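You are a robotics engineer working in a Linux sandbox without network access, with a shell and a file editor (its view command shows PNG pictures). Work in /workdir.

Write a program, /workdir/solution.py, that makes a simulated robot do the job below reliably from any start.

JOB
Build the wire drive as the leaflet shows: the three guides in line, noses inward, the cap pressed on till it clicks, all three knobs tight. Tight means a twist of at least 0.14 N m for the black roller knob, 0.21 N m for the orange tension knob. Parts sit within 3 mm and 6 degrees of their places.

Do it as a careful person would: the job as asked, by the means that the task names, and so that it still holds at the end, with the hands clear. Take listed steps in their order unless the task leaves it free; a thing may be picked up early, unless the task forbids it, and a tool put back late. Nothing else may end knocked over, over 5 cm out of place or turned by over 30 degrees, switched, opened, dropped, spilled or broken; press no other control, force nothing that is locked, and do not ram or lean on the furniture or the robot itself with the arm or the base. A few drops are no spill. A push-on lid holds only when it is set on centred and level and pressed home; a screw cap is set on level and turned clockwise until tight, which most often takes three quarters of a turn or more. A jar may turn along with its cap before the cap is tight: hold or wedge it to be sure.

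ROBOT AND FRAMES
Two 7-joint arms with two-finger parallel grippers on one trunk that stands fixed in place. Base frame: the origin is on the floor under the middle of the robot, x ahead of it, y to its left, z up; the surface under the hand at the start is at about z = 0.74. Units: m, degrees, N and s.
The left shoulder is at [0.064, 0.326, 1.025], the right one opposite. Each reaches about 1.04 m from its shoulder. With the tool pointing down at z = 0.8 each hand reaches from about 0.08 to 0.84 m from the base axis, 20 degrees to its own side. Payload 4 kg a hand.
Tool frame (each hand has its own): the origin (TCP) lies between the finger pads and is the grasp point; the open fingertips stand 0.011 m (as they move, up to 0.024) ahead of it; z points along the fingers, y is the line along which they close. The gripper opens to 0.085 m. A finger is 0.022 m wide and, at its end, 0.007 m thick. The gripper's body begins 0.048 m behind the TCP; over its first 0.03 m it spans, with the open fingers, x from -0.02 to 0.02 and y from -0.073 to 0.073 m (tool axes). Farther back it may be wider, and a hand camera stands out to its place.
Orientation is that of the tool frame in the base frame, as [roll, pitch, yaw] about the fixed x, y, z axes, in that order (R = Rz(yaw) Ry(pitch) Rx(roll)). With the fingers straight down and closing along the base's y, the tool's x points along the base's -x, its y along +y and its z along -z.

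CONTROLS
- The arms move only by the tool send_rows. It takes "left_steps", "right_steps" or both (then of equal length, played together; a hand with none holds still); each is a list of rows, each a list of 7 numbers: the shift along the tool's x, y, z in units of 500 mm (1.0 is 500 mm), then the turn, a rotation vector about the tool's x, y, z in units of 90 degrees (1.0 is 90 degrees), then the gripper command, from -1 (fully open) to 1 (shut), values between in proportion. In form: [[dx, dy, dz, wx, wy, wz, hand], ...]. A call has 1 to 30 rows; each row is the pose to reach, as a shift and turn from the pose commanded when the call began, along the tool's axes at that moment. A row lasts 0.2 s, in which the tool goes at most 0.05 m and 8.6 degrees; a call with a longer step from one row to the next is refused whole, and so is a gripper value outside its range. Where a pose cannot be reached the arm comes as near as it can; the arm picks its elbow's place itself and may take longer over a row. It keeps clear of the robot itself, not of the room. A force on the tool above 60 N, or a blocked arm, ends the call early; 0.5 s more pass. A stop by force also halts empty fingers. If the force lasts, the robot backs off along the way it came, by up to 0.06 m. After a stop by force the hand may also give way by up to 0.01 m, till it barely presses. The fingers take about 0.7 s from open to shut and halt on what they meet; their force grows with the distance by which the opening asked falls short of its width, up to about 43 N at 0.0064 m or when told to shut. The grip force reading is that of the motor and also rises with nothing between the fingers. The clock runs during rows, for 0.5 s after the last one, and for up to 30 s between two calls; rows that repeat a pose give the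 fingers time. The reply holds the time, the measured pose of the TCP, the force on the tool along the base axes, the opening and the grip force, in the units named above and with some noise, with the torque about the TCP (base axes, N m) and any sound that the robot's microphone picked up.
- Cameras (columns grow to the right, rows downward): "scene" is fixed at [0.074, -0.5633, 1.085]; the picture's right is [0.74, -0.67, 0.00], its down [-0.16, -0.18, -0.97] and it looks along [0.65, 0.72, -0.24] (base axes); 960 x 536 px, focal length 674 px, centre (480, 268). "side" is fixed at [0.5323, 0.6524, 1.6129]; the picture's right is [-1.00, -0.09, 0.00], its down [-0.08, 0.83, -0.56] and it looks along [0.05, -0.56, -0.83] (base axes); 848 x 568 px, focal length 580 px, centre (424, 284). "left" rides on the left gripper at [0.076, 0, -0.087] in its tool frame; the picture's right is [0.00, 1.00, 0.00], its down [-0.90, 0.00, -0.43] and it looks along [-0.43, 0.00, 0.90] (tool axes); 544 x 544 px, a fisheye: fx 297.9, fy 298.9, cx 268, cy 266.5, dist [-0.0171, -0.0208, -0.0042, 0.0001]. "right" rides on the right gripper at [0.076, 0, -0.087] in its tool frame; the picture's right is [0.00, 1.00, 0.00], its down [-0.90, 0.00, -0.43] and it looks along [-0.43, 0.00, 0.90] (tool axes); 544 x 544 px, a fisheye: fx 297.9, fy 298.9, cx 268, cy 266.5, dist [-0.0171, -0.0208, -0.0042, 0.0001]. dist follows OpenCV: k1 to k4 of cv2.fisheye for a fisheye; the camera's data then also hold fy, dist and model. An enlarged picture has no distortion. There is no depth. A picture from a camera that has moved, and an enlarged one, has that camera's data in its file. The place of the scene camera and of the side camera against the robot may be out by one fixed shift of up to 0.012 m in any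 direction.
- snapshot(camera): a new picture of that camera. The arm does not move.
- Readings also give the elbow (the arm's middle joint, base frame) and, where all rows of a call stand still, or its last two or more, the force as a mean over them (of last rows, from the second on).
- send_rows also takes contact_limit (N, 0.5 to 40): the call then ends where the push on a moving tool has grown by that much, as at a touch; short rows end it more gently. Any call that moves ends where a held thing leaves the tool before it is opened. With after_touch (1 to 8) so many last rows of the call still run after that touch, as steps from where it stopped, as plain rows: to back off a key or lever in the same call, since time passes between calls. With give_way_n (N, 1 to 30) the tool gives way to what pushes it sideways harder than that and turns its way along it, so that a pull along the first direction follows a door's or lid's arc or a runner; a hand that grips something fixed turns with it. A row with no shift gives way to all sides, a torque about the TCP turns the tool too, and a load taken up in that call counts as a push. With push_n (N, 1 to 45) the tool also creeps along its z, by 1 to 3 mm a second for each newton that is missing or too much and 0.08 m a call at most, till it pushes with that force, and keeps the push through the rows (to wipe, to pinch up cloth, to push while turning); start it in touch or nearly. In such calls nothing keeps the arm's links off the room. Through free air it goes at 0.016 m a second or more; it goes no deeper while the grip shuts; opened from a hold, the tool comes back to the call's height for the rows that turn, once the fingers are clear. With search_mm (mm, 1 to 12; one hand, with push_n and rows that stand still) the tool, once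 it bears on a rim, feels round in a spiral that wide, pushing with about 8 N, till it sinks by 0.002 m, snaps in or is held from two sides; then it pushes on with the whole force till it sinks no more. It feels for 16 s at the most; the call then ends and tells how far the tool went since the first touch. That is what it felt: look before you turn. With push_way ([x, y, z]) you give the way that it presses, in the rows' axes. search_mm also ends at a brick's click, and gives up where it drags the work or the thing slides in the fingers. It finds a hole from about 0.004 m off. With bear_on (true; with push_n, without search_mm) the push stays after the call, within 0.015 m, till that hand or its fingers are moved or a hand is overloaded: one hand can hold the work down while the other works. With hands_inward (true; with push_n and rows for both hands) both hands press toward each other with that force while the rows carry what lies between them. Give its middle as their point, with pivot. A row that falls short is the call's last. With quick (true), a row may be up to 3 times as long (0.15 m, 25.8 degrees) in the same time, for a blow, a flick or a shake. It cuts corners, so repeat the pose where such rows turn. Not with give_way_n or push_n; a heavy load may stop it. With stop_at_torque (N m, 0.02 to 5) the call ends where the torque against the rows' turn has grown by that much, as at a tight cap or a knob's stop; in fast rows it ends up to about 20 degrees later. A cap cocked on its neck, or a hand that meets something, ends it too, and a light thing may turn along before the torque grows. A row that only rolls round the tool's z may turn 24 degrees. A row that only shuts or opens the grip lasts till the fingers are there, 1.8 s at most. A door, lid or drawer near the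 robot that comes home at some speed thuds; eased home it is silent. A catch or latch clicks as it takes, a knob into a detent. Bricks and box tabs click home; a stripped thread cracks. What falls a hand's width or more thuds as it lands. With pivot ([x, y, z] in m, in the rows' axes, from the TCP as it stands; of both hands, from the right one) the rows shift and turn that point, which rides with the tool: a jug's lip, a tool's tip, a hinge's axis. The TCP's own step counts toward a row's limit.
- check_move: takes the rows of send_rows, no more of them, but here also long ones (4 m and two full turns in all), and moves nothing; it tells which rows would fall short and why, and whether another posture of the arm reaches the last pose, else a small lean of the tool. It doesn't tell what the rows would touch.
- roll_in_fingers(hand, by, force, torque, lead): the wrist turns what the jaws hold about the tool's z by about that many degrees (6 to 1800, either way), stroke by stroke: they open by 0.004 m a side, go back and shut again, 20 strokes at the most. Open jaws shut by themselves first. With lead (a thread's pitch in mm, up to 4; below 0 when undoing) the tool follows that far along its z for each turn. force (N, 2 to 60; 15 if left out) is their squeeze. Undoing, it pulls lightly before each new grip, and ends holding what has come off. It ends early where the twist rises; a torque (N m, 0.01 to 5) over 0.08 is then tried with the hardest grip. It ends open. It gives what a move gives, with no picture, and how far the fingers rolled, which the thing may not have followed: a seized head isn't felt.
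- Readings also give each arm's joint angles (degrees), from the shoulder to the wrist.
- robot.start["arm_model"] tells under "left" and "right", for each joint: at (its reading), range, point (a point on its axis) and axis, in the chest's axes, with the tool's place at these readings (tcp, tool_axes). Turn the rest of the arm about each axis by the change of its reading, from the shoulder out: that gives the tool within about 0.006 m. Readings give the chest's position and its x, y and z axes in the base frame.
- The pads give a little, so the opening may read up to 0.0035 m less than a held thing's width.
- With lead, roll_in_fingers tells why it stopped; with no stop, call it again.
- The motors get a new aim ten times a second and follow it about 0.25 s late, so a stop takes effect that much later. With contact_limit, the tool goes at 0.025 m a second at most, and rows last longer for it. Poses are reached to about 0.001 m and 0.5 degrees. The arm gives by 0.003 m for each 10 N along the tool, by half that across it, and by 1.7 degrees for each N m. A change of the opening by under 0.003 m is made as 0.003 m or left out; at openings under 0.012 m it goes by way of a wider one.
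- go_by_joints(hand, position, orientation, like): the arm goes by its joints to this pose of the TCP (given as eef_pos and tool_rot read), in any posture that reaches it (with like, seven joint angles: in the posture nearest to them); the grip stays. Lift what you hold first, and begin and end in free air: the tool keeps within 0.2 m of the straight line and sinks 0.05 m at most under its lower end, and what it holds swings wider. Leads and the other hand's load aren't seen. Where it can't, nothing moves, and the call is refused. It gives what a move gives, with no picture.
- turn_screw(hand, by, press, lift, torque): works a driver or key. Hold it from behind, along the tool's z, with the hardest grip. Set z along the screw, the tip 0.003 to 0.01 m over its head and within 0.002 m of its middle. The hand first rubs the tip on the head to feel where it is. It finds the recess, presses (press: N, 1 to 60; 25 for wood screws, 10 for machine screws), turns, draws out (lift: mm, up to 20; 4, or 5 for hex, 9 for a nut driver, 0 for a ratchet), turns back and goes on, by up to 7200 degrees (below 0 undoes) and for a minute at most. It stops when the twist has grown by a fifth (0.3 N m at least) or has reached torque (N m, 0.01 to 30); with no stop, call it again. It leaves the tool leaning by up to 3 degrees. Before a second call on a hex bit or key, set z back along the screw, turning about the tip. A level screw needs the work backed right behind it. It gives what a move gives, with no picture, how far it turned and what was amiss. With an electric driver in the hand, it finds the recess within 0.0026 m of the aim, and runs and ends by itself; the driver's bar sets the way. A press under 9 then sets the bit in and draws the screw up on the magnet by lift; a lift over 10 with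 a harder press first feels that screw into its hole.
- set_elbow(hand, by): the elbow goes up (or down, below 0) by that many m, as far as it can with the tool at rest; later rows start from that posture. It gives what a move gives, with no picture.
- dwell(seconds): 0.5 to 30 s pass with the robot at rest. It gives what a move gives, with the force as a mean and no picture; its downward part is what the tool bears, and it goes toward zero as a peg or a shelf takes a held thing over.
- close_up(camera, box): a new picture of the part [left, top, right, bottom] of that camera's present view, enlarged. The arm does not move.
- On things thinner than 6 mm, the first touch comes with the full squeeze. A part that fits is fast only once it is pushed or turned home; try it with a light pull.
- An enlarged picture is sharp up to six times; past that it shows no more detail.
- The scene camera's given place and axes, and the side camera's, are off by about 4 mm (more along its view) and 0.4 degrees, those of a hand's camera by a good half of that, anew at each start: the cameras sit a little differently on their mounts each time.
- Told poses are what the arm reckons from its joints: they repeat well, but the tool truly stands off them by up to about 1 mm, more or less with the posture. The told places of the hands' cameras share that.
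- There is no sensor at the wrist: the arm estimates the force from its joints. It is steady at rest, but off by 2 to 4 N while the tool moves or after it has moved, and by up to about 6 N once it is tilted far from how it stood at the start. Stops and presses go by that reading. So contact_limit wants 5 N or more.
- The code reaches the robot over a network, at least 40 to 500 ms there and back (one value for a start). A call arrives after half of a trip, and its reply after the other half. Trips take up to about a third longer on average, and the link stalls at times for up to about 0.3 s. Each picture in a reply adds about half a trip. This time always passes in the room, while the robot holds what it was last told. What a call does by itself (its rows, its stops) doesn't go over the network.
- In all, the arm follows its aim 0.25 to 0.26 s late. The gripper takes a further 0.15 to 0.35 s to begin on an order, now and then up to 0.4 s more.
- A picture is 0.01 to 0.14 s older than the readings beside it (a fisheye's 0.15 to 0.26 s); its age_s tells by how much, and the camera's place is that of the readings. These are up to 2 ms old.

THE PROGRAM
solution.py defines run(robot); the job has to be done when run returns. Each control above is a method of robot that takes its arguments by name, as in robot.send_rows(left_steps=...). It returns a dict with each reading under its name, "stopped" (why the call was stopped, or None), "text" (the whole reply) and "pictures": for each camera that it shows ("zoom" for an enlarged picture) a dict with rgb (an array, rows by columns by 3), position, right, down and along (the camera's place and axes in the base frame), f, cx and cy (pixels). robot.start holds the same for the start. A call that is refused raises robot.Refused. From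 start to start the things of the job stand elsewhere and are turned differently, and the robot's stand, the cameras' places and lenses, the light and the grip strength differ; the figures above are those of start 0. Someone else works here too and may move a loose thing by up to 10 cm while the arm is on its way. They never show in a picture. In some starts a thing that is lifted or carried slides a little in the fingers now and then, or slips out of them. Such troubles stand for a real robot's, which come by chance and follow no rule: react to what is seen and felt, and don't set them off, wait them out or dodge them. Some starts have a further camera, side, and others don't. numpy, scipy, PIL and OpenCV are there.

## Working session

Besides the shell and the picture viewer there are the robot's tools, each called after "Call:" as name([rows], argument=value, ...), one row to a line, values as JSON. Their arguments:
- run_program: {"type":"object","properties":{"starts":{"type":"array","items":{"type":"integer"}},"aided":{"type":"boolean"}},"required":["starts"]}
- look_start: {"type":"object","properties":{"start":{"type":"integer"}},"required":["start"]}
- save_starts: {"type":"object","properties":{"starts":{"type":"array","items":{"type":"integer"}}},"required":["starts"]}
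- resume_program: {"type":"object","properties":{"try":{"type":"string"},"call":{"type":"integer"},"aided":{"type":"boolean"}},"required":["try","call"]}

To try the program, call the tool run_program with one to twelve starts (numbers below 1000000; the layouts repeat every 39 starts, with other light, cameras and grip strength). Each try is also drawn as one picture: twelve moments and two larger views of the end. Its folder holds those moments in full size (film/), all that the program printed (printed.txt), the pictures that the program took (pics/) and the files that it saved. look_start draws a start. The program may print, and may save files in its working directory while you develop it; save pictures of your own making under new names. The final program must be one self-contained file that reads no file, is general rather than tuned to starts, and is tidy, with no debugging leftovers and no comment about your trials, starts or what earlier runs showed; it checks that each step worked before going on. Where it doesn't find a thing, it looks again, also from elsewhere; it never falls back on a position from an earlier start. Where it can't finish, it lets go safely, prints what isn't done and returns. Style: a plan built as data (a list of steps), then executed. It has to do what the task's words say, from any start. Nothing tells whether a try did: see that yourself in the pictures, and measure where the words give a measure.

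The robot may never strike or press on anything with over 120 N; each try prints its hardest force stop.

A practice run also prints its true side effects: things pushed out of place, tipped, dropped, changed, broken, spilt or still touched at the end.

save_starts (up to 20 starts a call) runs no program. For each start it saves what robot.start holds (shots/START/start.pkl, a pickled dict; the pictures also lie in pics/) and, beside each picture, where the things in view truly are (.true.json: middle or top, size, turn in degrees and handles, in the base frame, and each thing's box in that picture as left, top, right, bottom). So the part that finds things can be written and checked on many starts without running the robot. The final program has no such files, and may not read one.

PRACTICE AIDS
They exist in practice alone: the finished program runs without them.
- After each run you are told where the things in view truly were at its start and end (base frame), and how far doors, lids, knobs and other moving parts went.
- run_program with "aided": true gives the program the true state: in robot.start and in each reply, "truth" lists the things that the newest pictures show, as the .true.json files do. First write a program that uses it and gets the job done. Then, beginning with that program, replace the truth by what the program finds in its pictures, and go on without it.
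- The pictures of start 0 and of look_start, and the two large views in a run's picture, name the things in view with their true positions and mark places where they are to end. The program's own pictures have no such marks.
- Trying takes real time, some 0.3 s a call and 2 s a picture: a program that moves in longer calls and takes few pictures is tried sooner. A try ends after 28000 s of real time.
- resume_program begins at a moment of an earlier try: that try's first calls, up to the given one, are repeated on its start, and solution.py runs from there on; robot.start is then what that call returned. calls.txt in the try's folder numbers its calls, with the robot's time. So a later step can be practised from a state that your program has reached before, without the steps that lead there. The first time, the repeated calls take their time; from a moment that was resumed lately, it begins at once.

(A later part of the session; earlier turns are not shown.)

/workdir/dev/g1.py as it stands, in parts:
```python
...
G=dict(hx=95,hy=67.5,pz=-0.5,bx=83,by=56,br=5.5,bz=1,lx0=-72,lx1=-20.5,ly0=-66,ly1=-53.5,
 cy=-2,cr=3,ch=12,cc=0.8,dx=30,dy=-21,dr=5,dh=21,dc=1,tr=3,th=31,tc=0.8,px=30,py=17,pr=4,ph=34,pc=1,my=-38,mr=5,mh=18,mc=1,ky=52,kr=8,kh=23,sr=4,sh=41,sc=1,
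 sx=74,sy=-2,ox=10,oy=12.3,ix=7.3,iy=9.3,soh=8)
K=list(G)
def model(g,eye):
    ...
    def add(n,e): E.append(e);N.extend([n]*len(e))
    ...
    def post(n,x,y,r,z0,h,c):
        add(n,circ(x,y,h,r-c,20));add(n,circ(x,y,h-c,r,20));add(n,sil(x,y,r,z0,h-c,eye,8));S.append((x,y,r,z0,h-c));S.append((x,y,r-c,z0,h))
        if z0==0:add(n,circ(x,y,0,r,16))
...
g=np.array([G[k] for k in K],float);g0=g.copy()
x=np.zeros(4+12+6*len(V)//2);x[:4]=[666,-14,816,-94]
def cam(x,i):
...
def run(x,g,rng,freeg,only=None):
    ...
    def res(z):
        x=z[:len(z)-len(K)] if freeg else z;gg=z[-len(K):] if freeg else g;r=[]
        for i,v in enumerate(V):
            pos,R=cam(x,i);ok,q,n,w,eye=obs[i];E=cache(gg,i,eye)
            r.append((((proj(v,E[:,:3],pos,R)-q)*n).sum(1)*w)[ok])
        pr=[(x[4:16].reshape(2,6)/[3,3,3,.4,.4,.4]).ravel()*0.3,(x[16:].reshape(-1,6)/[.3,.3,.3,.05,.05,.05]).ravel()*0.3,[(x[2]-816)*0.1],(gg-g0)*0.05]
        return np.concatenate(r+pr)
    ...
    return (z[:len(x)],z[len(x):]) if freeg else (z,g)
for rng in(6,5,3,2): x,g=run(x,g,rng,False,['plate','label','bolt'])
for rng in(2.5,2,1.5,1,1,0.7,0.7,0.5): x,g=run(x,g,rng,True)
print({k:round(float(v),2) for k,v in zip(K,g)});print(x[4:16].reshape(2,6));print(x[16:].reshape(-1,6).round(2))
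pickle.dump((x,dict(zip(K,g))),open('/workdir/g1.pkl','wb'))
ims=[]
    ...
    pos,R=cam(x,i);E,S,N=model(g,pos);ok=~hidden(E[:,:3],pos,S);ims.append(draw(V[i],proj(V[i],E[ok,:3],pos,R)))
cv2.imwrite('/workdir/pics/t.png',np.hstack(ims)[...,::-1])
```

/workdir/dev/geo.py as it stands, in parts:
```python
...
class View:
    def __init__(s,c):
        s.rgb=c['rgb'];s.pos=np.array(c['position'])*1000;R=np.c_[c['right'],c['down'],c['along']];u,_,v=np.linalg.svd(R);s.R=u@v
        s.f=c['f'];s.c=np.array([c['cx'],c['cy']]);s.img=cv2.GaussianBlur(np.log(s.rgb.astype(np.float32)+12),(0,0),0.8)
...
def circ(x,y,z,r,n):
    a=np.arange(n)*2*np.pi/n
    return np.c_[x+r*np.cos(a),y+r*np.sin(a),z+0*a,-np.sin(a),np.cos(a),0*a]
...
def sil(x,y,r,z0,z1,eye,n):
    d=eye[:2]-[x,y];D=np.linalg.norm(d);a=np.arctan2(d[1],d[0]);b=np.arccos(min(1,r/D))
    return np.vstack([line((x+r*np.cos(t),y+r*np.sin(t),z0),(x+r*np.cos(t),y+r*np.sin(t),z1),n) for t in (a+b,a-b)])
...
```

```bash
mkdir -p /workdir/src; cd /workdir; cat > src/a_head.py <<'E'
"""Builds the wire drive of the leaflet with two arms and their hand cameras.

Lengths are in mm and angles in degrees. A pose is a 4 x 4 matrix in the robot's base frame, unless its
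name says otherwise. Things are found by fitting the edges of their models to enlarged pictures.
"""
from collections import namedtuple
from itertools import product

import cv2
import numpy as np
from scipy.spatial.transform import Rotation

# ---------------------------------------------------------------- poses


def shift(x=0.0, y=0.0, z=0.0):
    T = np.eye(4)
    T[:3, 3] = x, y, z
    return T


def turn(x=0.0, y=0.0, z=0.0):
    T = np.eye(4)
    T[:3, :3] = Rotation.from_rotvec([x, y, z], degrees=True).as_matrix()
    return T


def inv(T):
    return np.linalg.inv(T)


def apply(T, points):
    return np.asarray(points, float) @ T[:3, :3].T + T[:3, 3]


def nudged(T, d):
    """T shifted by d[:3] and turned about its own origin by d[3:], both along the base axes."""
    N = turn(*d[3:]) @ T
    N[:3, 3] = T[:3, 3] + d[:3]
    return N


def rotvec(T):
    return Rotation.from_matrix(T[:3, :3]).as_rotvec(degrees=True)


def gap(A, B):
    """The nudge that takes A to B."""
    return np.r_[B[:3, 3] - A[:3, 3], rotvec(B @ inv(A))]


def norm(v):
    return np.linalg.norm(v, axis=-1)


def unit(v):
    return v / (norm(v)[..., None] + 1e-12)


def wrap(angle, period=360.0):
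    return (angle + period / 2) % period - period / 2


def heading(T):
    return np.degrees(np.arctan2(T[1, 0], T[0, 0]))


def lean(T):
    return np.degrees(np.arccos(np.clip(T[2, 2], -1, 1)))


E
cat > src/b_shape.py <<'E'
# ---------------------------------------------------------------- models


class Shape:
    """A thing's edges (point and tangent) and its solids (upright cylinders and boxes), in its own frame."""

    def __init__(self, spacing=1.2):
        self.spacing = spacing
        self.curves, self.teeth, self.blurred, self.cones, self.cylinders, self.boxes = [], [], [], [], [], []

    def _line(self, a, b):
        a, b = np.array(a, float), np.array(b, float)
        n = max(1, int(norm(b - a) / self.spacing))
        along = (np.arange(n)[:, None] + 1.0) / (n + 1)
        return np.c_[a + (b - a) * along, np.tile(unit(b - a), (n, 1))]

    def _circle(self, r, z, x=0.0, y=0.0, lobes=0, depth=0.0):
        n = max(16, int(2 * np.pi * r / self.spacing), 6 * lobes)
        a = (np.arange(n) + 0.5) * 2 * np.pi / n
        r, dr = r - depth * (1 - np.cos(lobes * a)) / 2, -depth * lobes * np.sin(lobes * a) / 2
        c, s = np.cos(a), np.sin(a)
        return np.c_[x + r * c, y + r * s, np.full(n, z), unit(np.c_[dr * c - r * s, dr * s + r * c, np.zeros(n)])]

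    def ring(self, r, z, x=0.0, y=0.0):
        self.curves.append(self._circle(r, z, x, y))
        return self

    def outline(self, corners, z):
        for a, b in zip(corners, corners[1:] + corners[:1]):
            self.curves.append(self._line((*a, z), (*b, z)))
        return self

    def rectangle(self, x0, x1, y0, y1, z):
        return self.outline([(x0, y0), (x1, y0), (x1, y1), (x0, y1)], z)

    def lathe(self, profile, x=0.0, y=0.0):
        """A turned part; the profile lists (radius, height) from the bottom up."""
        for r, z in profile:
            self.ring(r, z, x, y)
        for (r0, z0), (r1, z1) in zip(profile, profile[1:]):
            if z1 > z0:
                self.cylinders.append((x, y, min(r0, r1), z0, z1))
            if z1 > z0 + 2:
                self.cones.append(((x, y, z0), (x, y, z1), r0, r1))
        return self

    def star(self, r, z0, z1, lobes, depth):
        """A gear or a lobed grip. From afar its outline is a circle."""
        self.teeth.append(self._circle(r, z1, lobes=lobes, depth=depth))
        self.blurred += [self._circle(r - depth / 2, z) for z in (z0, z1)]
        self.cylinders.append((0, 0, r - depth / 2, z0, z1))
        return self

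    def block(self, x0, x1, y0, y1, z0, z1):
        self.rectangle(x0, x1, y0, y1, z0).rectangle(x0, x1, y0, y1, z1)
        self.curves += [self._line((x, y, z0), (x, y, z1)) for x, y in product((x0, x1), (y0, y1))]
        return self.solid(x0, x1, y0, y1, z0, z1)

    def solid(self, *bounds):
        self.boxes.append(bounds)
        return self

    def rod(self, profile, z):
        """A round bar along x at height z; the profile lists (radius, x)."""
        for (r0, x0), (r1, x1) in zip(profile, profile[1:]):
            self.cones.append(((x0, 0, z), (x1, 0, z), r0, r1))
            r = 0.7 * min(r0, r1)
            self.solid(min(x0, x1), max(x0, x1), -r, r, z - r, z + r)
        end = self._circle(profile[-1][0], 0)
        self.curves.append(end[:, [2, 0, 1, 5, 3, 4]] + [profile[-1][1], 0, z, 0, 0, 0])
        return self

    def edges(self, eye, sharp):
        found = self.curves + (self.teeth if sharp else self.blurred)
        for a, b, ra, rb in self.cones:
            a, b = np.array(a, float), np.array(b, float)
            axis = unit(b - a)
            to_eye = eye - a - axis * ((eye - a) @ axis)
            s = min(ra / (norm(to_eye) + 1e-9), 1.0)
            for side in (-1, 1):
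                out = side * np.sqrt(1 - s * s) * np.cross(axis, unit(to_eye)) + s * unit(to_eye)
                found.append(self._line(a + ra * out, b + rb * out))
        return np.vstack(found)

    def hides(self, points, eye, skin=0.15):
        """Which points lie behind this thing's solids, seen from the eye."""
        d = eye - points
        d[abs(d) < 1e-9] = 1e-9
        hidden = np.zeros(len(points), bool)
        for x, y, r, z0, z1 in self.cylinders:
            q = points[:, :2] - (x, y)
            a, b = (d[:, :2] ** 2).sum(1), (q * d[:, :2]).sum(1)
            root = np.sqrt(np.maximum(b * b - a * ((q ** 2).sum(1) - (r - skin) ** 2), 0))
            t0, t1 = np.sort([(z0 + skin - points[:, 2]) / d[:, 2], (z1 - skin - points[:, 2]) / d[:, 2]], axis=0)
            hidden |= np.maximum(np.maximum((-b - root) / a, t0), 0) < np.minimum(np.minimum((root - b) / a, t1), 1)
        for box in self.boxes:
            t0, t1 = np.sort([(np.add(box[0::2], skin) - points) / d, (np.add(box[1::2], -skin) - points) / d], axis=0)
            hidden |= np.maximum(t0.max(1), 0) < np.minimum(t1.min(1), 1)
        return hidden

    def distance(self, points):
        """How far each point is from the solids (below 0 inside)."""
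        best = np.full(len(points), np.inf)
        outs = [np.c_[norm(points[:, :2] - (x, y)) - r, np.maximum(z0 - points[:, 2], points[:, 2] - z1)]
                for x, y, r, z0, z1 in self.cylinders]
        outs += [np.maximum(box[0::2] - points, points - box[1::2]) for box in self.boxes]
        for out in outs:
            best = np.minimum(best, norm(np.maximum(out, 0)) + np.minimum(out.max(1), 0))
        return best


E
cat > src/d_view.py <<'E'
# ---------------------------------------------------------------- pictures


class View:
    """An enlarged picture with the pose of its camera (x right, y down, z along the view)."""

    def __init__(self, picture, camera):
        self.rgb, self.camera = picture["rgb"], camera
        self.f, self.centre = picture["f"], np.array([picture["cx"], picture["cy"]])
        self.size = np.array(self.rgb.shape[1::-1])
        self.log = cv2.GaussianBlur(np.log(self.rgb.astype(np.float32) + 8), (0, 0), 1.0)
        self.fields = {}

    @property
    def eye(self):
        return self.camera[:3, 3]

    def project(self, points, camera=None):
        d = apply(inv(self.camera if camera is None else camera), points)
        return d[..., :2] / np.maximum(d[..., 2:], 1) * self.f + self.centre

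    def on_plane(self, pixels, z):
        rays = np.c_[(np.atleast_2d(pixels) - self.centre) / self.f, np.ones(len(np.atleast_2d(pixels)))]
        rays = rays @ self.camera[:3, :3].T
        return self.eye + rays * ((z - self.eye[2]) / np.minimum(rays[:, 2:], -1e-3))

    def scale(self, point):
        """Pixels to the mm at that point."""
        return self.f / max(apply(inv(self.camera), point)[2], 1)

    def shows(self, pixels, margin=4):
        return ((pixels > margin) & (pixels < self.size - 1 - margin)).all(-1)

    def sample(self, image, pixels):
        flat = np.asarray(pixels, np.float32).reshape(-1, 1, 2)
        values = [cv2.remap(image, flat[i:i + 30000], None, cv2.INTER_LINEAR, borderMode=cv2.BORDER_REPLICATE)
                  for i in range(0, len(flat), 30000)]
        return np.concatenate(values).reshape(np.shape(pixels)[:-1] + image.shape[2:])

    def field(self, blur):
        """Edge directions as (cos, sin) of twice their angle, with a length of up to 1 for a clear edge."""
        blur = max(1.0, round(blur * 2) / 2)
        if blur not in self.fields:
            soft = cv2.GaussianBlur(self.log, (0, 0), 0.5 * blur)
            gx, gy = (cv2.Sobel(soft, cv2.CV_32F, *d) / 8 for d in ((1, 0), (0, 1)))
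            xx, yy, xy = (cv2.GaussianBlur((a * b).sum(2), (0, 0), 0.6 * blur)
                          for a, b in ((gx, gx), (gy, gy), (gx, gy)))
            floor = 4 * np.median(xx + yy) + (0.06 / (1.5 + blur)) ** 2
            self.fields[blur] = np.dstack([xx - yy, 2 * xy]) / (xx + yy + floor)[..., None]
        return self.fields[blur]

    def edges(self, shape, T, others=(), sharp=True):
        """The model's edge points that this picture should show, their pixels, and their normals there."""
        edges = shape.edges(apply(inv(T), self.eye), sharp)
        points = apply(T, edges[:, :3])
        pixels = self.project(points)
        seen = self.shows(pixels)
        for other, U in [(shape, T), *others]:
            seen[seen] = ~other.hides(apply(inv(U), points[seen]), apply(inv(U), self.eye))
        edges, pixels = edges[seen], pixels[seen]
        along = unit(self.project(apply(T, edges[:, :3] + 0.1 * edges[:, 3:])) - pixels)
        return edges[:, :3], pixels, along[:, ::-1] * (1, -1)

    def snap(self, pixels, normals, reach):
        """How far along its normal the picture's edge lies from each pixel, and a weight for it."""
        steps = np.arange(-np.ceil(2 * reach) - 2, np.ceil(2 * reach) + 3) / 2
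        line = pixels[:, None] + steps[:, None] * normals[:, None]
        aside = (normals[:, ::-1] * (1.3, -1.3))[:, None]
        profile = sum(self.sample(self.log, line + k * aside) for k in (-1, 0, 1)) / 3
        slope = norm(profile[:, 2:] - profile[:, :-2])
        before, here, after = slope[:, :-2], slope[:, 1:-1], slope[:, 2:]
        steps = steps[2:-2]
        merit = ((here > before) & (here >= after)) * np.sqrt(here) * np.exp(-0.5 * (steps / (0.6 * reach)) ** 2)
        best = np.arange(len(pixels)), merit.argmax(1)
        fine = (before - after)[best] / np.minimum((before + after - 2 * here)[best], -1e-9) / 4
        weight = np.clip((here[best] - 0.012) / 0.05, 0, 1) * (merit[best] > 0)
        return steps[best[1]] + np.clip(fine, -0.25, 0.25), weight


def match(view, shape, poses, others=(), spread=0.0, step=1.0, sharp=False, axes=((1, 0, 0), (0, 1, 0))):
    """Tries the poses, each shifted over a grid along two axes; gives the best edge score (up to 1) and its pose."""
    line = np.arange(-np.ceil(spread / step), np.ceil(spread / step) + 1) * step
    grid = np.array(list(product(line, line))) @ np.array(axes, float)
    best = -1.0, poses[0]
    for T in poses:
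        points, pixels, normals = view.edges(shape, T, others, sharp)
        if len(points) < 12:
            continue
        every = slice(None, None, 1 + len(points) // 400)
        pixels, normals, middle = pixels[every], normals[every], apply(T, points.mean(0))
        field = view.field(0.7 * step * view.scale(middle))
        moved = pixels + (view.project(middle + grid) - view.project(middle))[:, None]
        doubled = np.c_[normals[:, 0] ** 2 - normals[:, 1] ** 2, 2 * normals[:, 0] * normals[:, 1]]
        scores = ((view.sample(field, moved) * doubled).sum(2) * view.shows(moved)).mean(1)
        if scores.max() > best[0]:
            best = scores.max(), shift(*grid[scores.argmax()]) @ T
    return best


def adjust(sights, model, start, sigma, reaches, sharp=True):
    """Least squares on edges. A sight is (view, shape, others); model(x, i) gives the poses of camera and
    thing in sight i. The parameters x are held to their start by sigma."""
    x, sigma = np.array(start, float), np.array(sigma, float)
    for reach in reaches:
        rows, errors, weights = [], [], []
        for i, (view, shape, others) in enumerate(sights):
            view.camera, T = model(x, i)
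            points, pixels, normals = view.edges(shape, T, others, sharp)
            if len(points) == 0:
                continue
            scale = view.scale(apply(T, points.mean(0)))
            offsets, weight = view.snap(pixels, normals, max(1.5, reach * scale))
            trials = [model(x + 0.01 * e, i) for e in np.eye(len(x))]
            rows.append(np.array([((view.project(apply(U, points), C) - pixels) * normals).sum(1)
                                  for C, U in trials]).T / (0.01 * scale))
            errors.append(offsets / scale)
            weights.append(weight)
        if not rows:
            break
        J, e, w, dx = np.vstack(rows), np.concatenate(errors), np.concatenate(weights), np.zeros(len(x))
        for _ in range(6):
            W = w / (1 + ((e - J @ dx) / (0.4 * reach)) ** 2) / 0.5 ** 2
            dx = np.linalg.solve(J.T @ (J * W[:, None]) + np.diag(sigma ** -2), J.T @ (W * e) + (start - x) / sigma ** 2)
        x = x + dx
    return x


def refine(views, shape, T, sigma, others=(), reaches=(1.2, 0.8, 0.5, 0.4), sharp=True):
    """The pose near T that fits the pictures best; sigma tells how free each of its six parameters is."""
    x = adjust([(v, shape, others) for v in views], lambda x, i: (views[i].camera, nudged(T, x)),
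               np.zeros(6), sigma, reaches, sharp)
    return nudged(T, x)


E
cat > dev/g2.py <<'E'
import pickle,json,glob,sys
exec(''.join(open(f'/workdir/src/{f}.py').read() for f in('a_head','b_shape','d_view')))
np.set_printoptions(precision=2,suppress=True,linewidth=200)
x1,_=pickle.load(open('/workdir/g1.pkl','rb'))
def load(n,side):
    c=json.load(open(f'/workdir/runs/005_start0/pics/{n:03d}_zoom.json'));c['rgb']=cv2.imread(f'/workdir/runs/005_start0/pics/{n:03d}_zoom.png')[...,::-1]
    C=np.eye(4);C[:3,:3]=Rotation.from_matrix(np.c_[c['right'],c['down'],c['along']]).as_matrix();C[:3,3]=np.array(c['position'])*1000
    m=x1[4+6*side:10+6*side]
    return View(c,C@shift(*m[:3])@turn(*m[3:]))
def guide(g): return Shape().block(-g[0],g[0],-g[1],g[1],0.3,g[2]).rod([(g[3],7),(g[3],g[4]),(g[5],26)],g[6])
def bridge(g): return Shape().outline([(-42,-g[0]),(42,-g[0]),(42,g[0]),(g[1],g[0]),(g[1],g[2]),(-g[1],g[2]),(-g[1],g[0]),(-42,g[0])],g[3]).outline([(-42,-g[0]),(42,-g[0]),(42,g[0]),(g[1],g[0]),(g[1],g[2]),(-g[1],g[2]),(-g[1],g[0]),(-42,g[0])],0).solid(-42,42,-g[0],g[0],0,g[3]).solid(-g[1],g[1],0,g[2],0,g[3]).ring(g[4],g[3],30,0).ring(g[4],g[3],-30,0).ring(g[5],g[3],0,g[6]).block(-g[7],g[7],-g[8],g[8],g[3],g[9])
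parts={
'pinion':((18,24),1,(510,32,-146),28,[5.3,13.5,1.6],lambda g:Shape().ring(g[0],10).star(g[1],0,10,28,g[2])),
'centre':((32,38),1,(775,318,168),2,[7,29.6,2,16,10.5],lambda g:Shape().lathe([(g[0],0),(g[0],g[1])]).rod([(g[2],7),(g[2],g[4])],g[3]).rod([(g[2],-7),(g[2],-g[4])],g[3])),
'gear':((47,53),1,(541,387,64),0,[5.3,11,10,21,10,19.5,1.6],lambda g:Shape().ring(g[0],22).lathe([(g[1],g[4]),(g[1],g[3]),(g[2],22)]).star(g[5],0,g[4],42,g[6])),
'feed':((61,67),1,(693,194,0),0,[11.3,19,18.4,11.9],lambda g:Shape().ring(g[0],11.4).ring(g[3],12).lathe([(g[1],0.5),(g[1],11.4),(g[2],12)])),
'press':((75,81),0,(526,-102,46),0,[4.3,4.9,19,18.4,19.5,10],lambda g:Shape().ring(g[0],21.4).ring(g[1],22).lathe([(g[2],g[5]),(g[2],21.4),(g[3],22)]).star(g[4],0,g[5],40,1.6)),
'blue':((90,95),1,(501-9.5*np.cos(np.radians(28)),85-9.5*np.sin(np.radians(28)),28),1,[6.8,8.8,31.8,3.5,17,1.8,16],guide),
'brass':((103,109),1,(452-9.5*np.cos(np.radians(155)),139-9.5*np.sin(np.radians(155)),155),1,[6.8,8.8,31.8,3.5,17,1.8,16],guide),
'bridge':((117,123),1,(603+16.5*np.sin(np.radians(50)),158-16.5*np.cos(np.radians(50)),50),1,[11,12,44,8,4.5,4.8,32,17,5,19.7],bridge),
'cap':((131,137),1,(728,335,0),0,[9,15.5,12],lambda g:Shape().lathe([(g[0],0),(g[0],g[1])]).ring(g[0],g[2])),
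'knob':((144,150),1,(558,271,37),8,[3.2,13.5,2.5,13,2.5,23],lambda g:Shape().ring(g[0],23).lathe([(g[1],0),(g[1],g[2])]).star(g[3],8,g[5],8,g[4])),
'orange':((158,164),0,(521,-233,-10),10,[4.2,8,14.5,2.3,34],lambda g:Shape().ring(g[0],34).lathe([(g[1],0),(g[1],12)]).star(g[2],12,g[4],10,g[3])),
}
def draw(v,shape,T,sharp=True,others=()):
    im=np.ascontiguousarray((255*(v.rgb/255.)**0.6).astype(np.uint8))
    for u in v.edges(shape,T,others,sharp)[1]: cv2.circle(im,tuple(np.round(u*16).astype(int)),12,(255,0,255),-1,cv2.LINE_AA,4)
    return im
ims=[]
for name,(ns,side,(x,y,yaw),sym,g,fn) in parts.items():
    V=[load(n,side) for n in ns];g=np.array(g,float);T0=shift(x,y,740)@turn(z=yaw);S=fn(g);Ts=[]
    for v in V:
        s,T=match(v,S,[T0],spread=3,step=0.5)
        N={'gear':42,'press':40}.get(name,sym)
        if N>2: s,T=match(v,S,[T@turn(z=a) for a in np.arange(0,360/N,360/N/8)],spread=0.5,step=0.25,sharp=True)
        Ts.append(refine([v],S,T,[3,3,1,.01,.01,3]))
    g0=g.copy()
    for it in range(6):
        S=fn(g);Ts=[refine([v],S,T,[3,3,.3,.01,.01,3],reaches=(0.5,)) for v,T in zip(V,Ts)]
        def sc(g): return sum(match(v,fn(g),[T],step=0.15,sharp=True)[0] for v,T in zip(V,Ts))
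        def cost(g):
            t=0
            for v,T in zip(V,Ts):
                _,p,n=v.edges(fn(g),T);k=v.scale(T[:3,3]);o,w=v.snap(p,n,0.8*k);t+=(w/(1+(o/k/0.2)**2)).mean()
            return t
        for i in range(len(g)):
            c=[-1,-0.5,-0.25,-0.1,0,0.1,0.25,0.5,1] if it<3 else [-0.1,0,0.1];e=np.eye(len(g))[i]
            g=g+e*c[int(np.argmax([cost(g+e*d)-0.004*abs(g[i]+d-g0[i]) for d in c]))]
    print(name,g,[gap(T0,T)[[0,1,2,5]] for T in Ts],round(sc(g)/2,2))
    ims.append(draw(V[1 if name in('press','orange') else 0],fn(g),Ts[1 if name in('press','orange') else 0]))
ims.append(ims[0]*0)
cv2.imwrite('/workdir/pics/t.png',np.vstack([np.hstack(ims[i:i+4]) for i in(0,4,8)])[...,::-1])
E
cd dev; time python3 g2.py
```

```text
pinion [ 3.8  14.5   1.35] [array([-0.7 ,  3.15, -0.12,  6.64]), array([-0.86, -1.76,  0.07,  6.1 ])] 0.13
centre [ 7.   29.25  2.   16.5  10.4 ] [array([-0.39, -0.46, -0.26, -0.75]), array([ 0.75,  0.05, -0.37, -0.97])] 0.89
gear [ 5.3  11.   10.   20.9   9.8  20.4   1.35] [array([-0.83, -0.44,  0.32,  7.28]), array([-0.64, -0.12,  0.22,  1.62])] 0.37
feed [11.3 18.9 18.4 12. ] [array([ 0.05,  0.31, -0.57, -0.  ]), array([ 0.51,  0.57, -0.55,  0.  ])] 0.89
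press [ 4.3   5.   18.9  18.5  18.75 10.35] [array([-0.71, -0.29,  0.47,  2.25]), array([ 0.55,  0.13, -2.03,  6.09])] 0.68
blue [ 6.7   8.8  31.9   4.   17.85  1.9  16.1 ] [array([-0.58, -0.81,  0.25,  0.42]), array([ 1.42, -0.4 , -1.15,  0.67])] 0.86
brass [ 6.55  8.8  31.9   4.1  16.6   1.8  15.9 ] [array([ 0.16,  0.17, -0.65,  0.27]), array([ 1.41,  0.59, -1.17,  0.22])] 0.8
bridge [10.9  12.   44.    8.    4.6   4.55 32.1  16.55  5.25 19.6 ] [array([-0.11, -0.69, -0.33,  0.16]), array([ 0.15, -0.14, -0.32,  0.21])] 0.86
cap [ 9.  15.5 12. ] [array([-0.9 , -0.61, -0.56,  0.  ]), array([-1.32, -0.34, -0.73,  0.01])] 0.85
knob [ 3.3 13.5  2.2 13.1  2.3 22.9] [array([-0.08, -0.49,  0.61,  0.01]), array([ 0.83,  0.09, -0.08, -0.03])] 0.84
orange [ 4.3  8.6 14.6  2.3 34. ] [array([ 0.1 , -0.24,  2.02,  0.43]), array([-0.28,  0.09,  0.54,  0.43])] 0.94
real	0m8.107s
user	0m8.056s
sys	0m0.148s
```

View /workdir/pics/t.png

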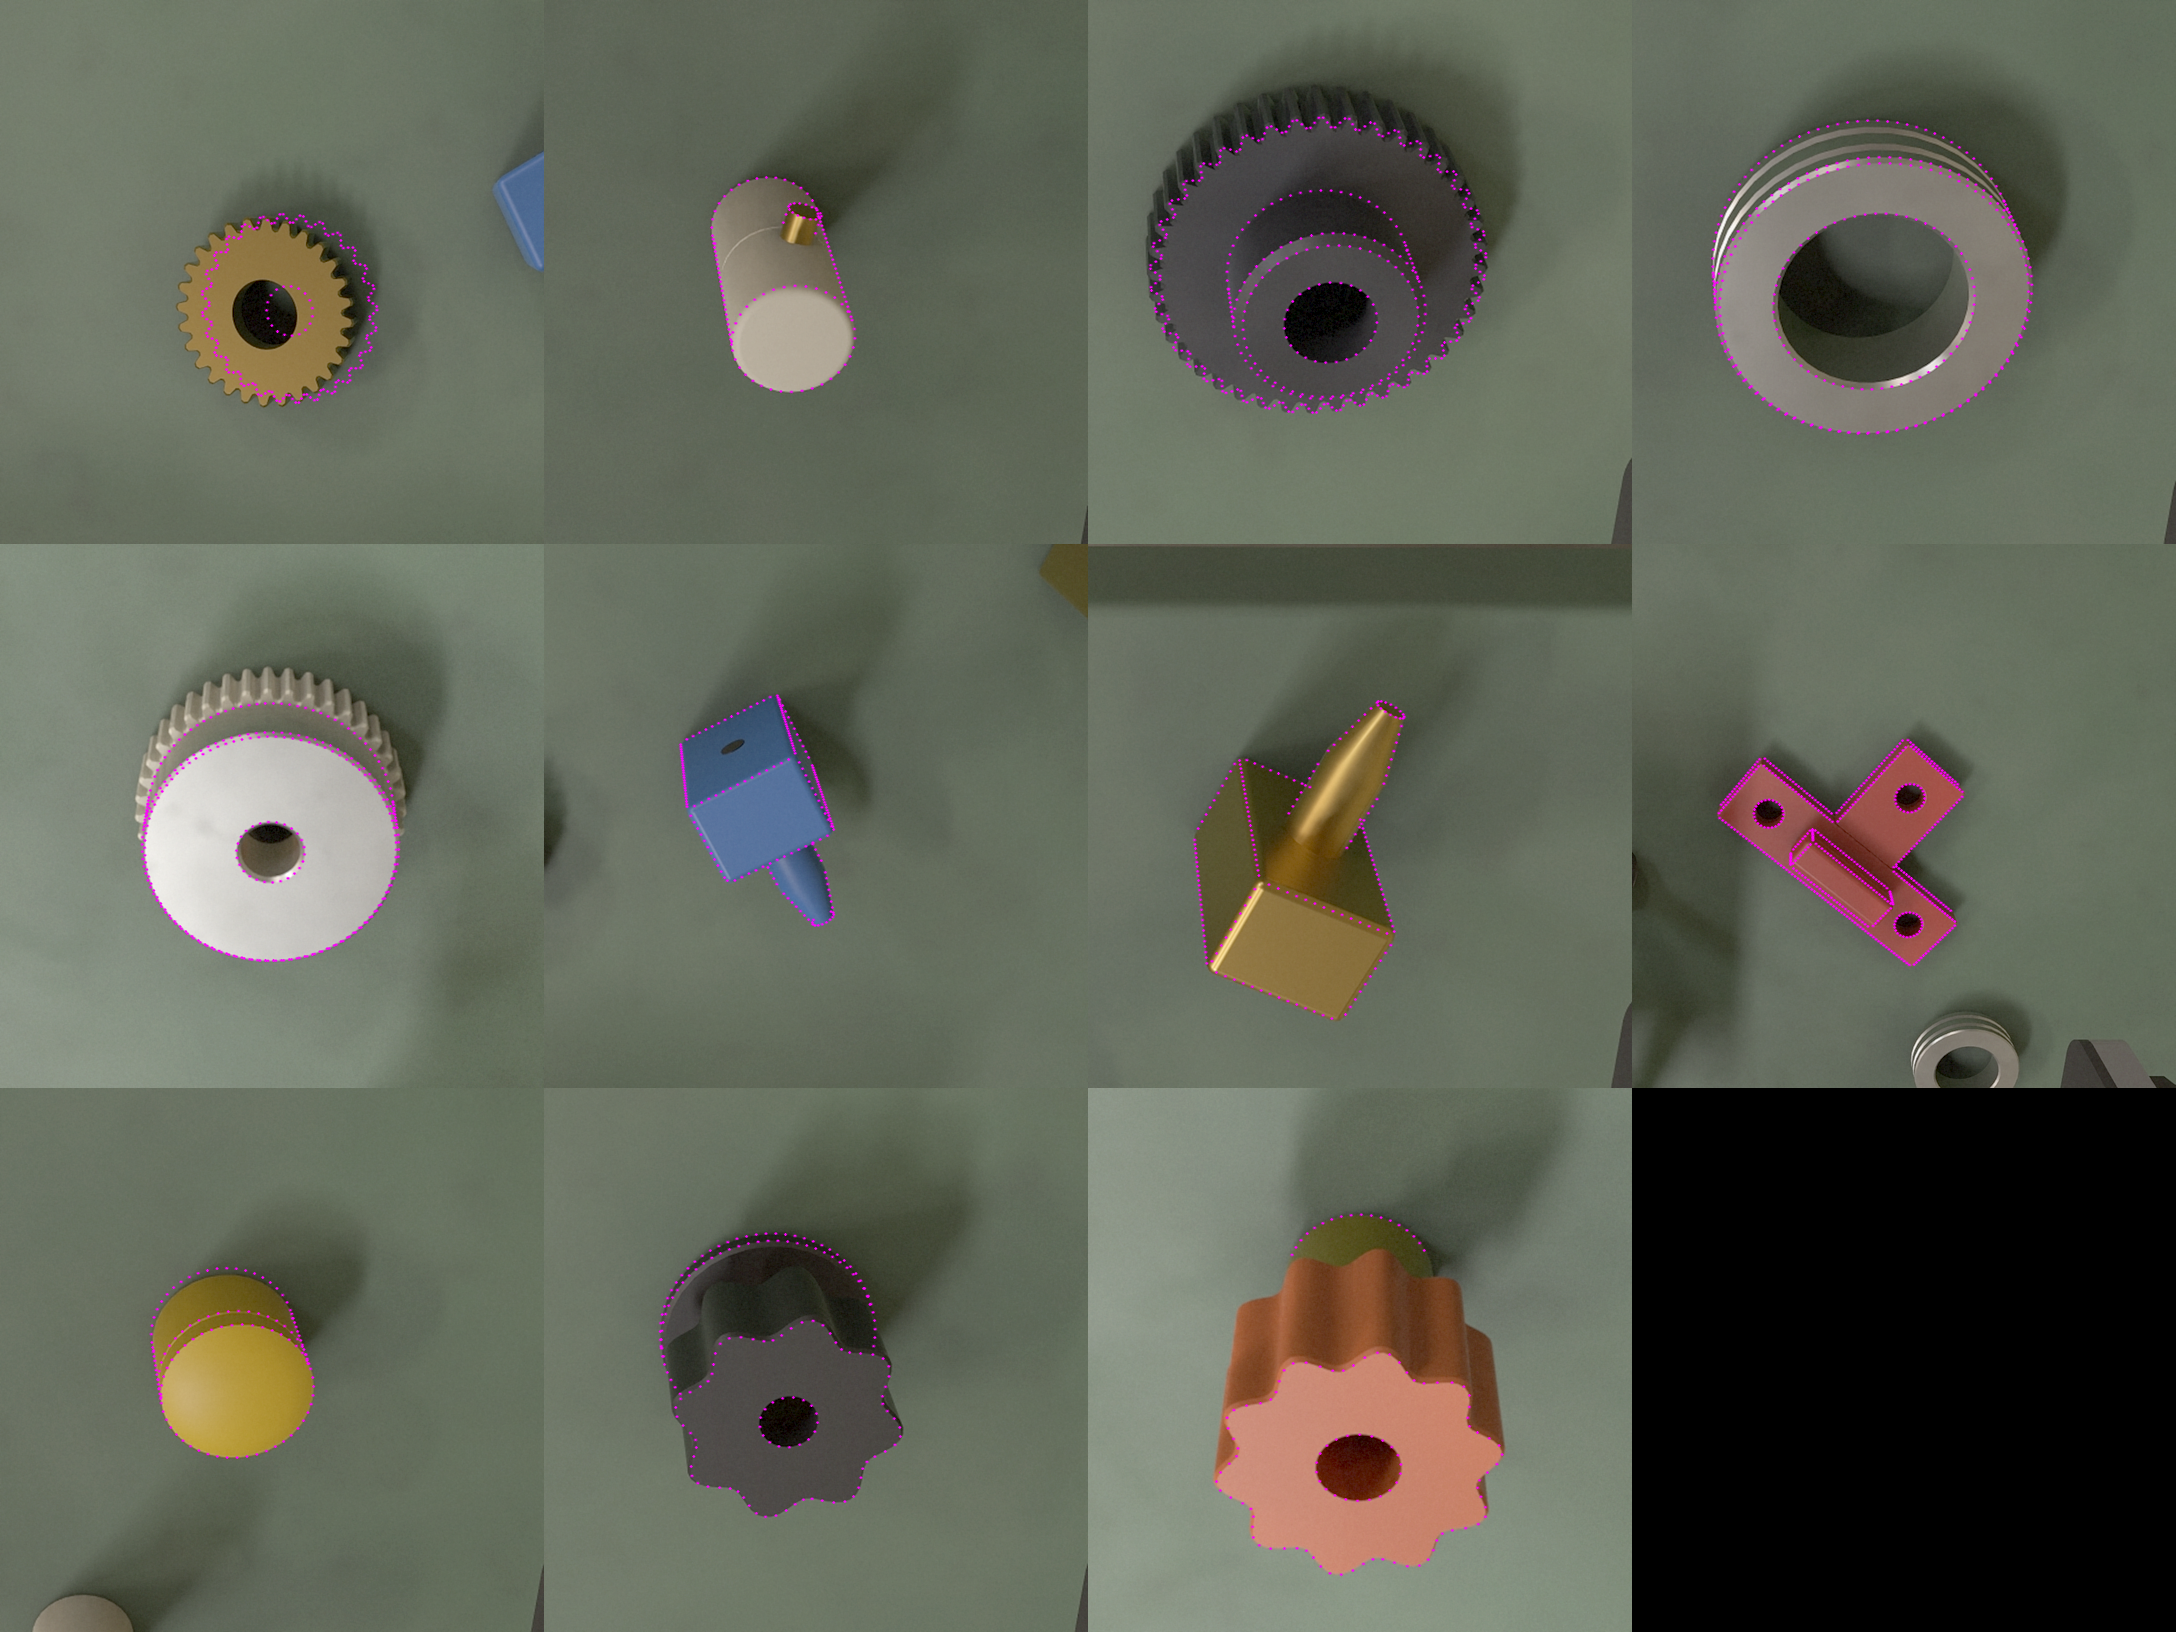

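```bash
cd /workdir/dev; cat > /tmp/m.py <<'E'
exec(open('/workdir/dev/g2.py').read().split('ims=[]')[0])
for n,side,(x,y,yaw),S,z,rs in [(18,1,(510,32,-146),Shape().ring(5.3,10),10,np.arange(11,14.5,.25)),(24,1,(510,32,-146),Shape().ring(5.3,10),10,np.arange(11,14.5,.25)),(47,1,(541,387,64),Shape().ring(5.3,22).ring(10,22),10,np.arange(17,20.5,.25)),(75,0,(526,-102,46),Shape().ring(4.3,21.4).ring(18.5,22),10,np.arange(18,21,.25))]:
    v=load(n,side);T0=shift(x,y,740)@turn(z=yaw)
    s,T=match(v,S,[T0],spread=3,step=0.5);T=refine([v],S,T,[3,3,.01,.01,.01,.01])
    a=np.arange(720)*np.pi/360
    out=[]
    for r in rs:
        pr=v.sample(v.log,v.project(apply(T,np.c_[r*np.cos(a),r*np.sin(a),z+0*a])))[:,0];F=np.fft.rfft(pr);k=20+abs(F[20:60]).argmax()
        out.append((float(r),int(k),int(abs(F[k])),int(np.degrees(np.angle(F[k])))))
    print(n,gap(T0,T),out)
E
python3 /tmp/m.py
python3 - <<'E'
s=open('/workdir/dev/g1.py').read()
s=s.replace("add(n,circ(x,y,h,r-c,20));add(n,circ(x,y,h-c,r,20));add(n,sil(x,y,r,z0,h-c,eye,8));S.append((x,y,r,z0,h-c));S.append((x,y,r-c,z0,h))","c2=g[n+'v'];add(n,circ(x,y,h,r-c,20));add(n,circ(x,y,h-c2,r,20));add(n,sil(x,y,r,z0,h-c2,eye,8));S.append((x,y,r,z0,h-c2));S.append((x,y,r-c,z0,h))")
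s=s.replace("K=list(G)","""x1,G=pickle.load(open('/workdir/g1.pkl','rb'));G={k:v/1.0045 for k,v in G.items()};G.update(cv=1.5,dv=1.5,tv=1.5,pv=1.5,mv=1.5,sv=1.5,cc=1,dc=1,tc=1,pc=1.2,mc=1.1,sc=1,ch=14,dh=22,mh=19.6,th=29.8,ph=31.6,dx=30,px=30,sx=72);K=list(G)""")
s=s.replace("x[:4]=[666,-14,816,-94]","x[:]=x1").replace("(gg-g0)*0.05","(gg-g0)*np.array([100 if k in('dx','px','sx') else 0.05 for k in K])").replace("for rng in(6,5,3,2): x,g=run(x,g,rng,False,['plate','label','bolt'])","for rng in(1,0.7): x,g=run(x,g,rng,False)").replace("(2.5,2,1.5,1,1,0.7,0.7,0.5)","(0.7,0.7,0.5,0.5,0.4)").replace("open('/workdir/g1.pkl','wb')","open('/workdir/g1b.pkl','wb')").replace(";print(x[16:].reshape(-1,6).round(2))","")
open('/workdir/dev/g1b.py','w').write(s)
E
python3 g1b.py
```

```text
18 [-0.09 -0.99  0.   -0.   -0.   -0.  ] [(11.0, 26, 0, 118), (11.25, 43, 0, -9), (11.5, 30, 0, 118), (11.75, 30, 0, 118), (12.0, 22, 0, 111), (12.25, 28, 2, 5), (12.5, 28, 24, 1), (12.75, 28, 89, 1), (13.0, 28, 152, 1), (13.25, 28, 199, 2), (13.5, 28, 223, 1), (13.75, 28, 225, 1), (14.0, 28, 208, 2), (14.25, 28, 146, 3)]
24 [ 0.37 -0.72 -0.    0.    0.    0.  ] [(11.0, 24, 0, -77), (11.25, 32, 0, -109), (11.5, 26, 0, 37), (11.75, 28, 0, -106), (12.0, 36, 0, 150), (12.25, 28, 2, 0), (12.5, 28, 33, 1), (12.75, 28, 118, 0), (13.0, 28, 204, 0), (13.25, 28, 257, 0), (13.5, 28, 291, 0), (13.75, 28, 300, 0), (14.0, 28, 277, 0), (14.25, 28, 200, -1)]
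47 [-0.63 -0.37  0.   -0.   -0.   -0.  ] [(17.0, 21, 1, -135), (17.25, 20, 1, 159), (17.5, 47, 1, -162), (17.75, 22, 1, 153), (18.0, 26, 1, -100), (18.25, 26, 2, -111), (18.5, 38, 3, 67), (18.75, 38, 18, 66), (19.0, 38, 35, 61), (19.25, 40, 55, -37), (19.5, 40, 78, -35), (19.75, 39, 90, 93), (20.0, 39, 98, 95), (20.25, 39, 84, 97)]
75 [-0.63 -0.54  0.    0.   -0.   -0.  ] [(18.0, 22, 1, 153), (18.25, 24, 0, -40), (18.5, 24, 1, -25), (18.75, 24, 1, -30), (19.0, 26, 1, -134), (19.25, 40, 3, -16), (19.5, 40, 22, -15), (19.75, 40, 69, -14), (20.0, 40, 123, -13), (20.25, 40, 156, -12), (20.5, 40, 128, -11), (20.75, 40, 71, -9)]
1 med 0.186 [666.1825 -14.1537 818.0043 -94.1502]
0.7 med 0.179 [666.1781 -14.1715 817.9881 -94.1569]
0.7 med 0.149 [666.1764 -14.1734 818.0739 -94.1436]
0.7 med 0.148 [666.1773 -14.1775 818.0717 -94.1399]
0.5 med 0.144 [666.1679 -14.1937 818.0244 -94.1513]
0.5 med 0.143 [666.1664 -14.1984 818.0232 -94.1486]
0.4 med 0.141 [666.1629 -14.2084 817.9951 -94.1546]
{'hx': 94.07, 'hy': 66.44, 'pz': -1.33, 'bx': 80.05, 'by': 54.53, 'br': 5.56, 'bz': 0.14, 'lx0': -70.16, 'lx1': -20.04, 'ly0': -64.54, 'ly1': -52.42, 'cy': -2.34, 'cr': 3.01, 'ch': 13.87, 'cc': 1.02, 'dx': 30.0, 'dy': -22.34, 'dr': 4.99, 'dh': 22.53, 'dc': 1.19, 'tr': 3.0, 'th': 29.47, 'tc': 1.01, 'px': 30.0, 'py': 17.65, 'pr': 3.99, 'ph': 31.51, 'pc': 1.19, 'my': -38.34, 'mr': 5.0, 'mh': 19.88, 'mc': 1.2, 'ky': 49.65, 'kr': 7.96, 'kh': 22.48, 'sr': 3.87, 'sh': 38.53, 'sc': 0.9, 'sx': 72.0, 'sy': -2.29, 'ox': 10.31, 'oy': 12.22, 'ix': 7.42, 'iy': 9.46, 'soh': 8.4, 'cv': 1.49, 'dv': 1.9, 'tv': 1.46, 'pv': 1.84, 'mv': 1.85, 'sv': 1.7}
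[[ 0.0593 -0.8732  0.9043 -0.0273  0.1545 -0.014 ]
 [ 2.307  -1.2723  0.1854 -0.0456  0.342  -0.1279]]
```

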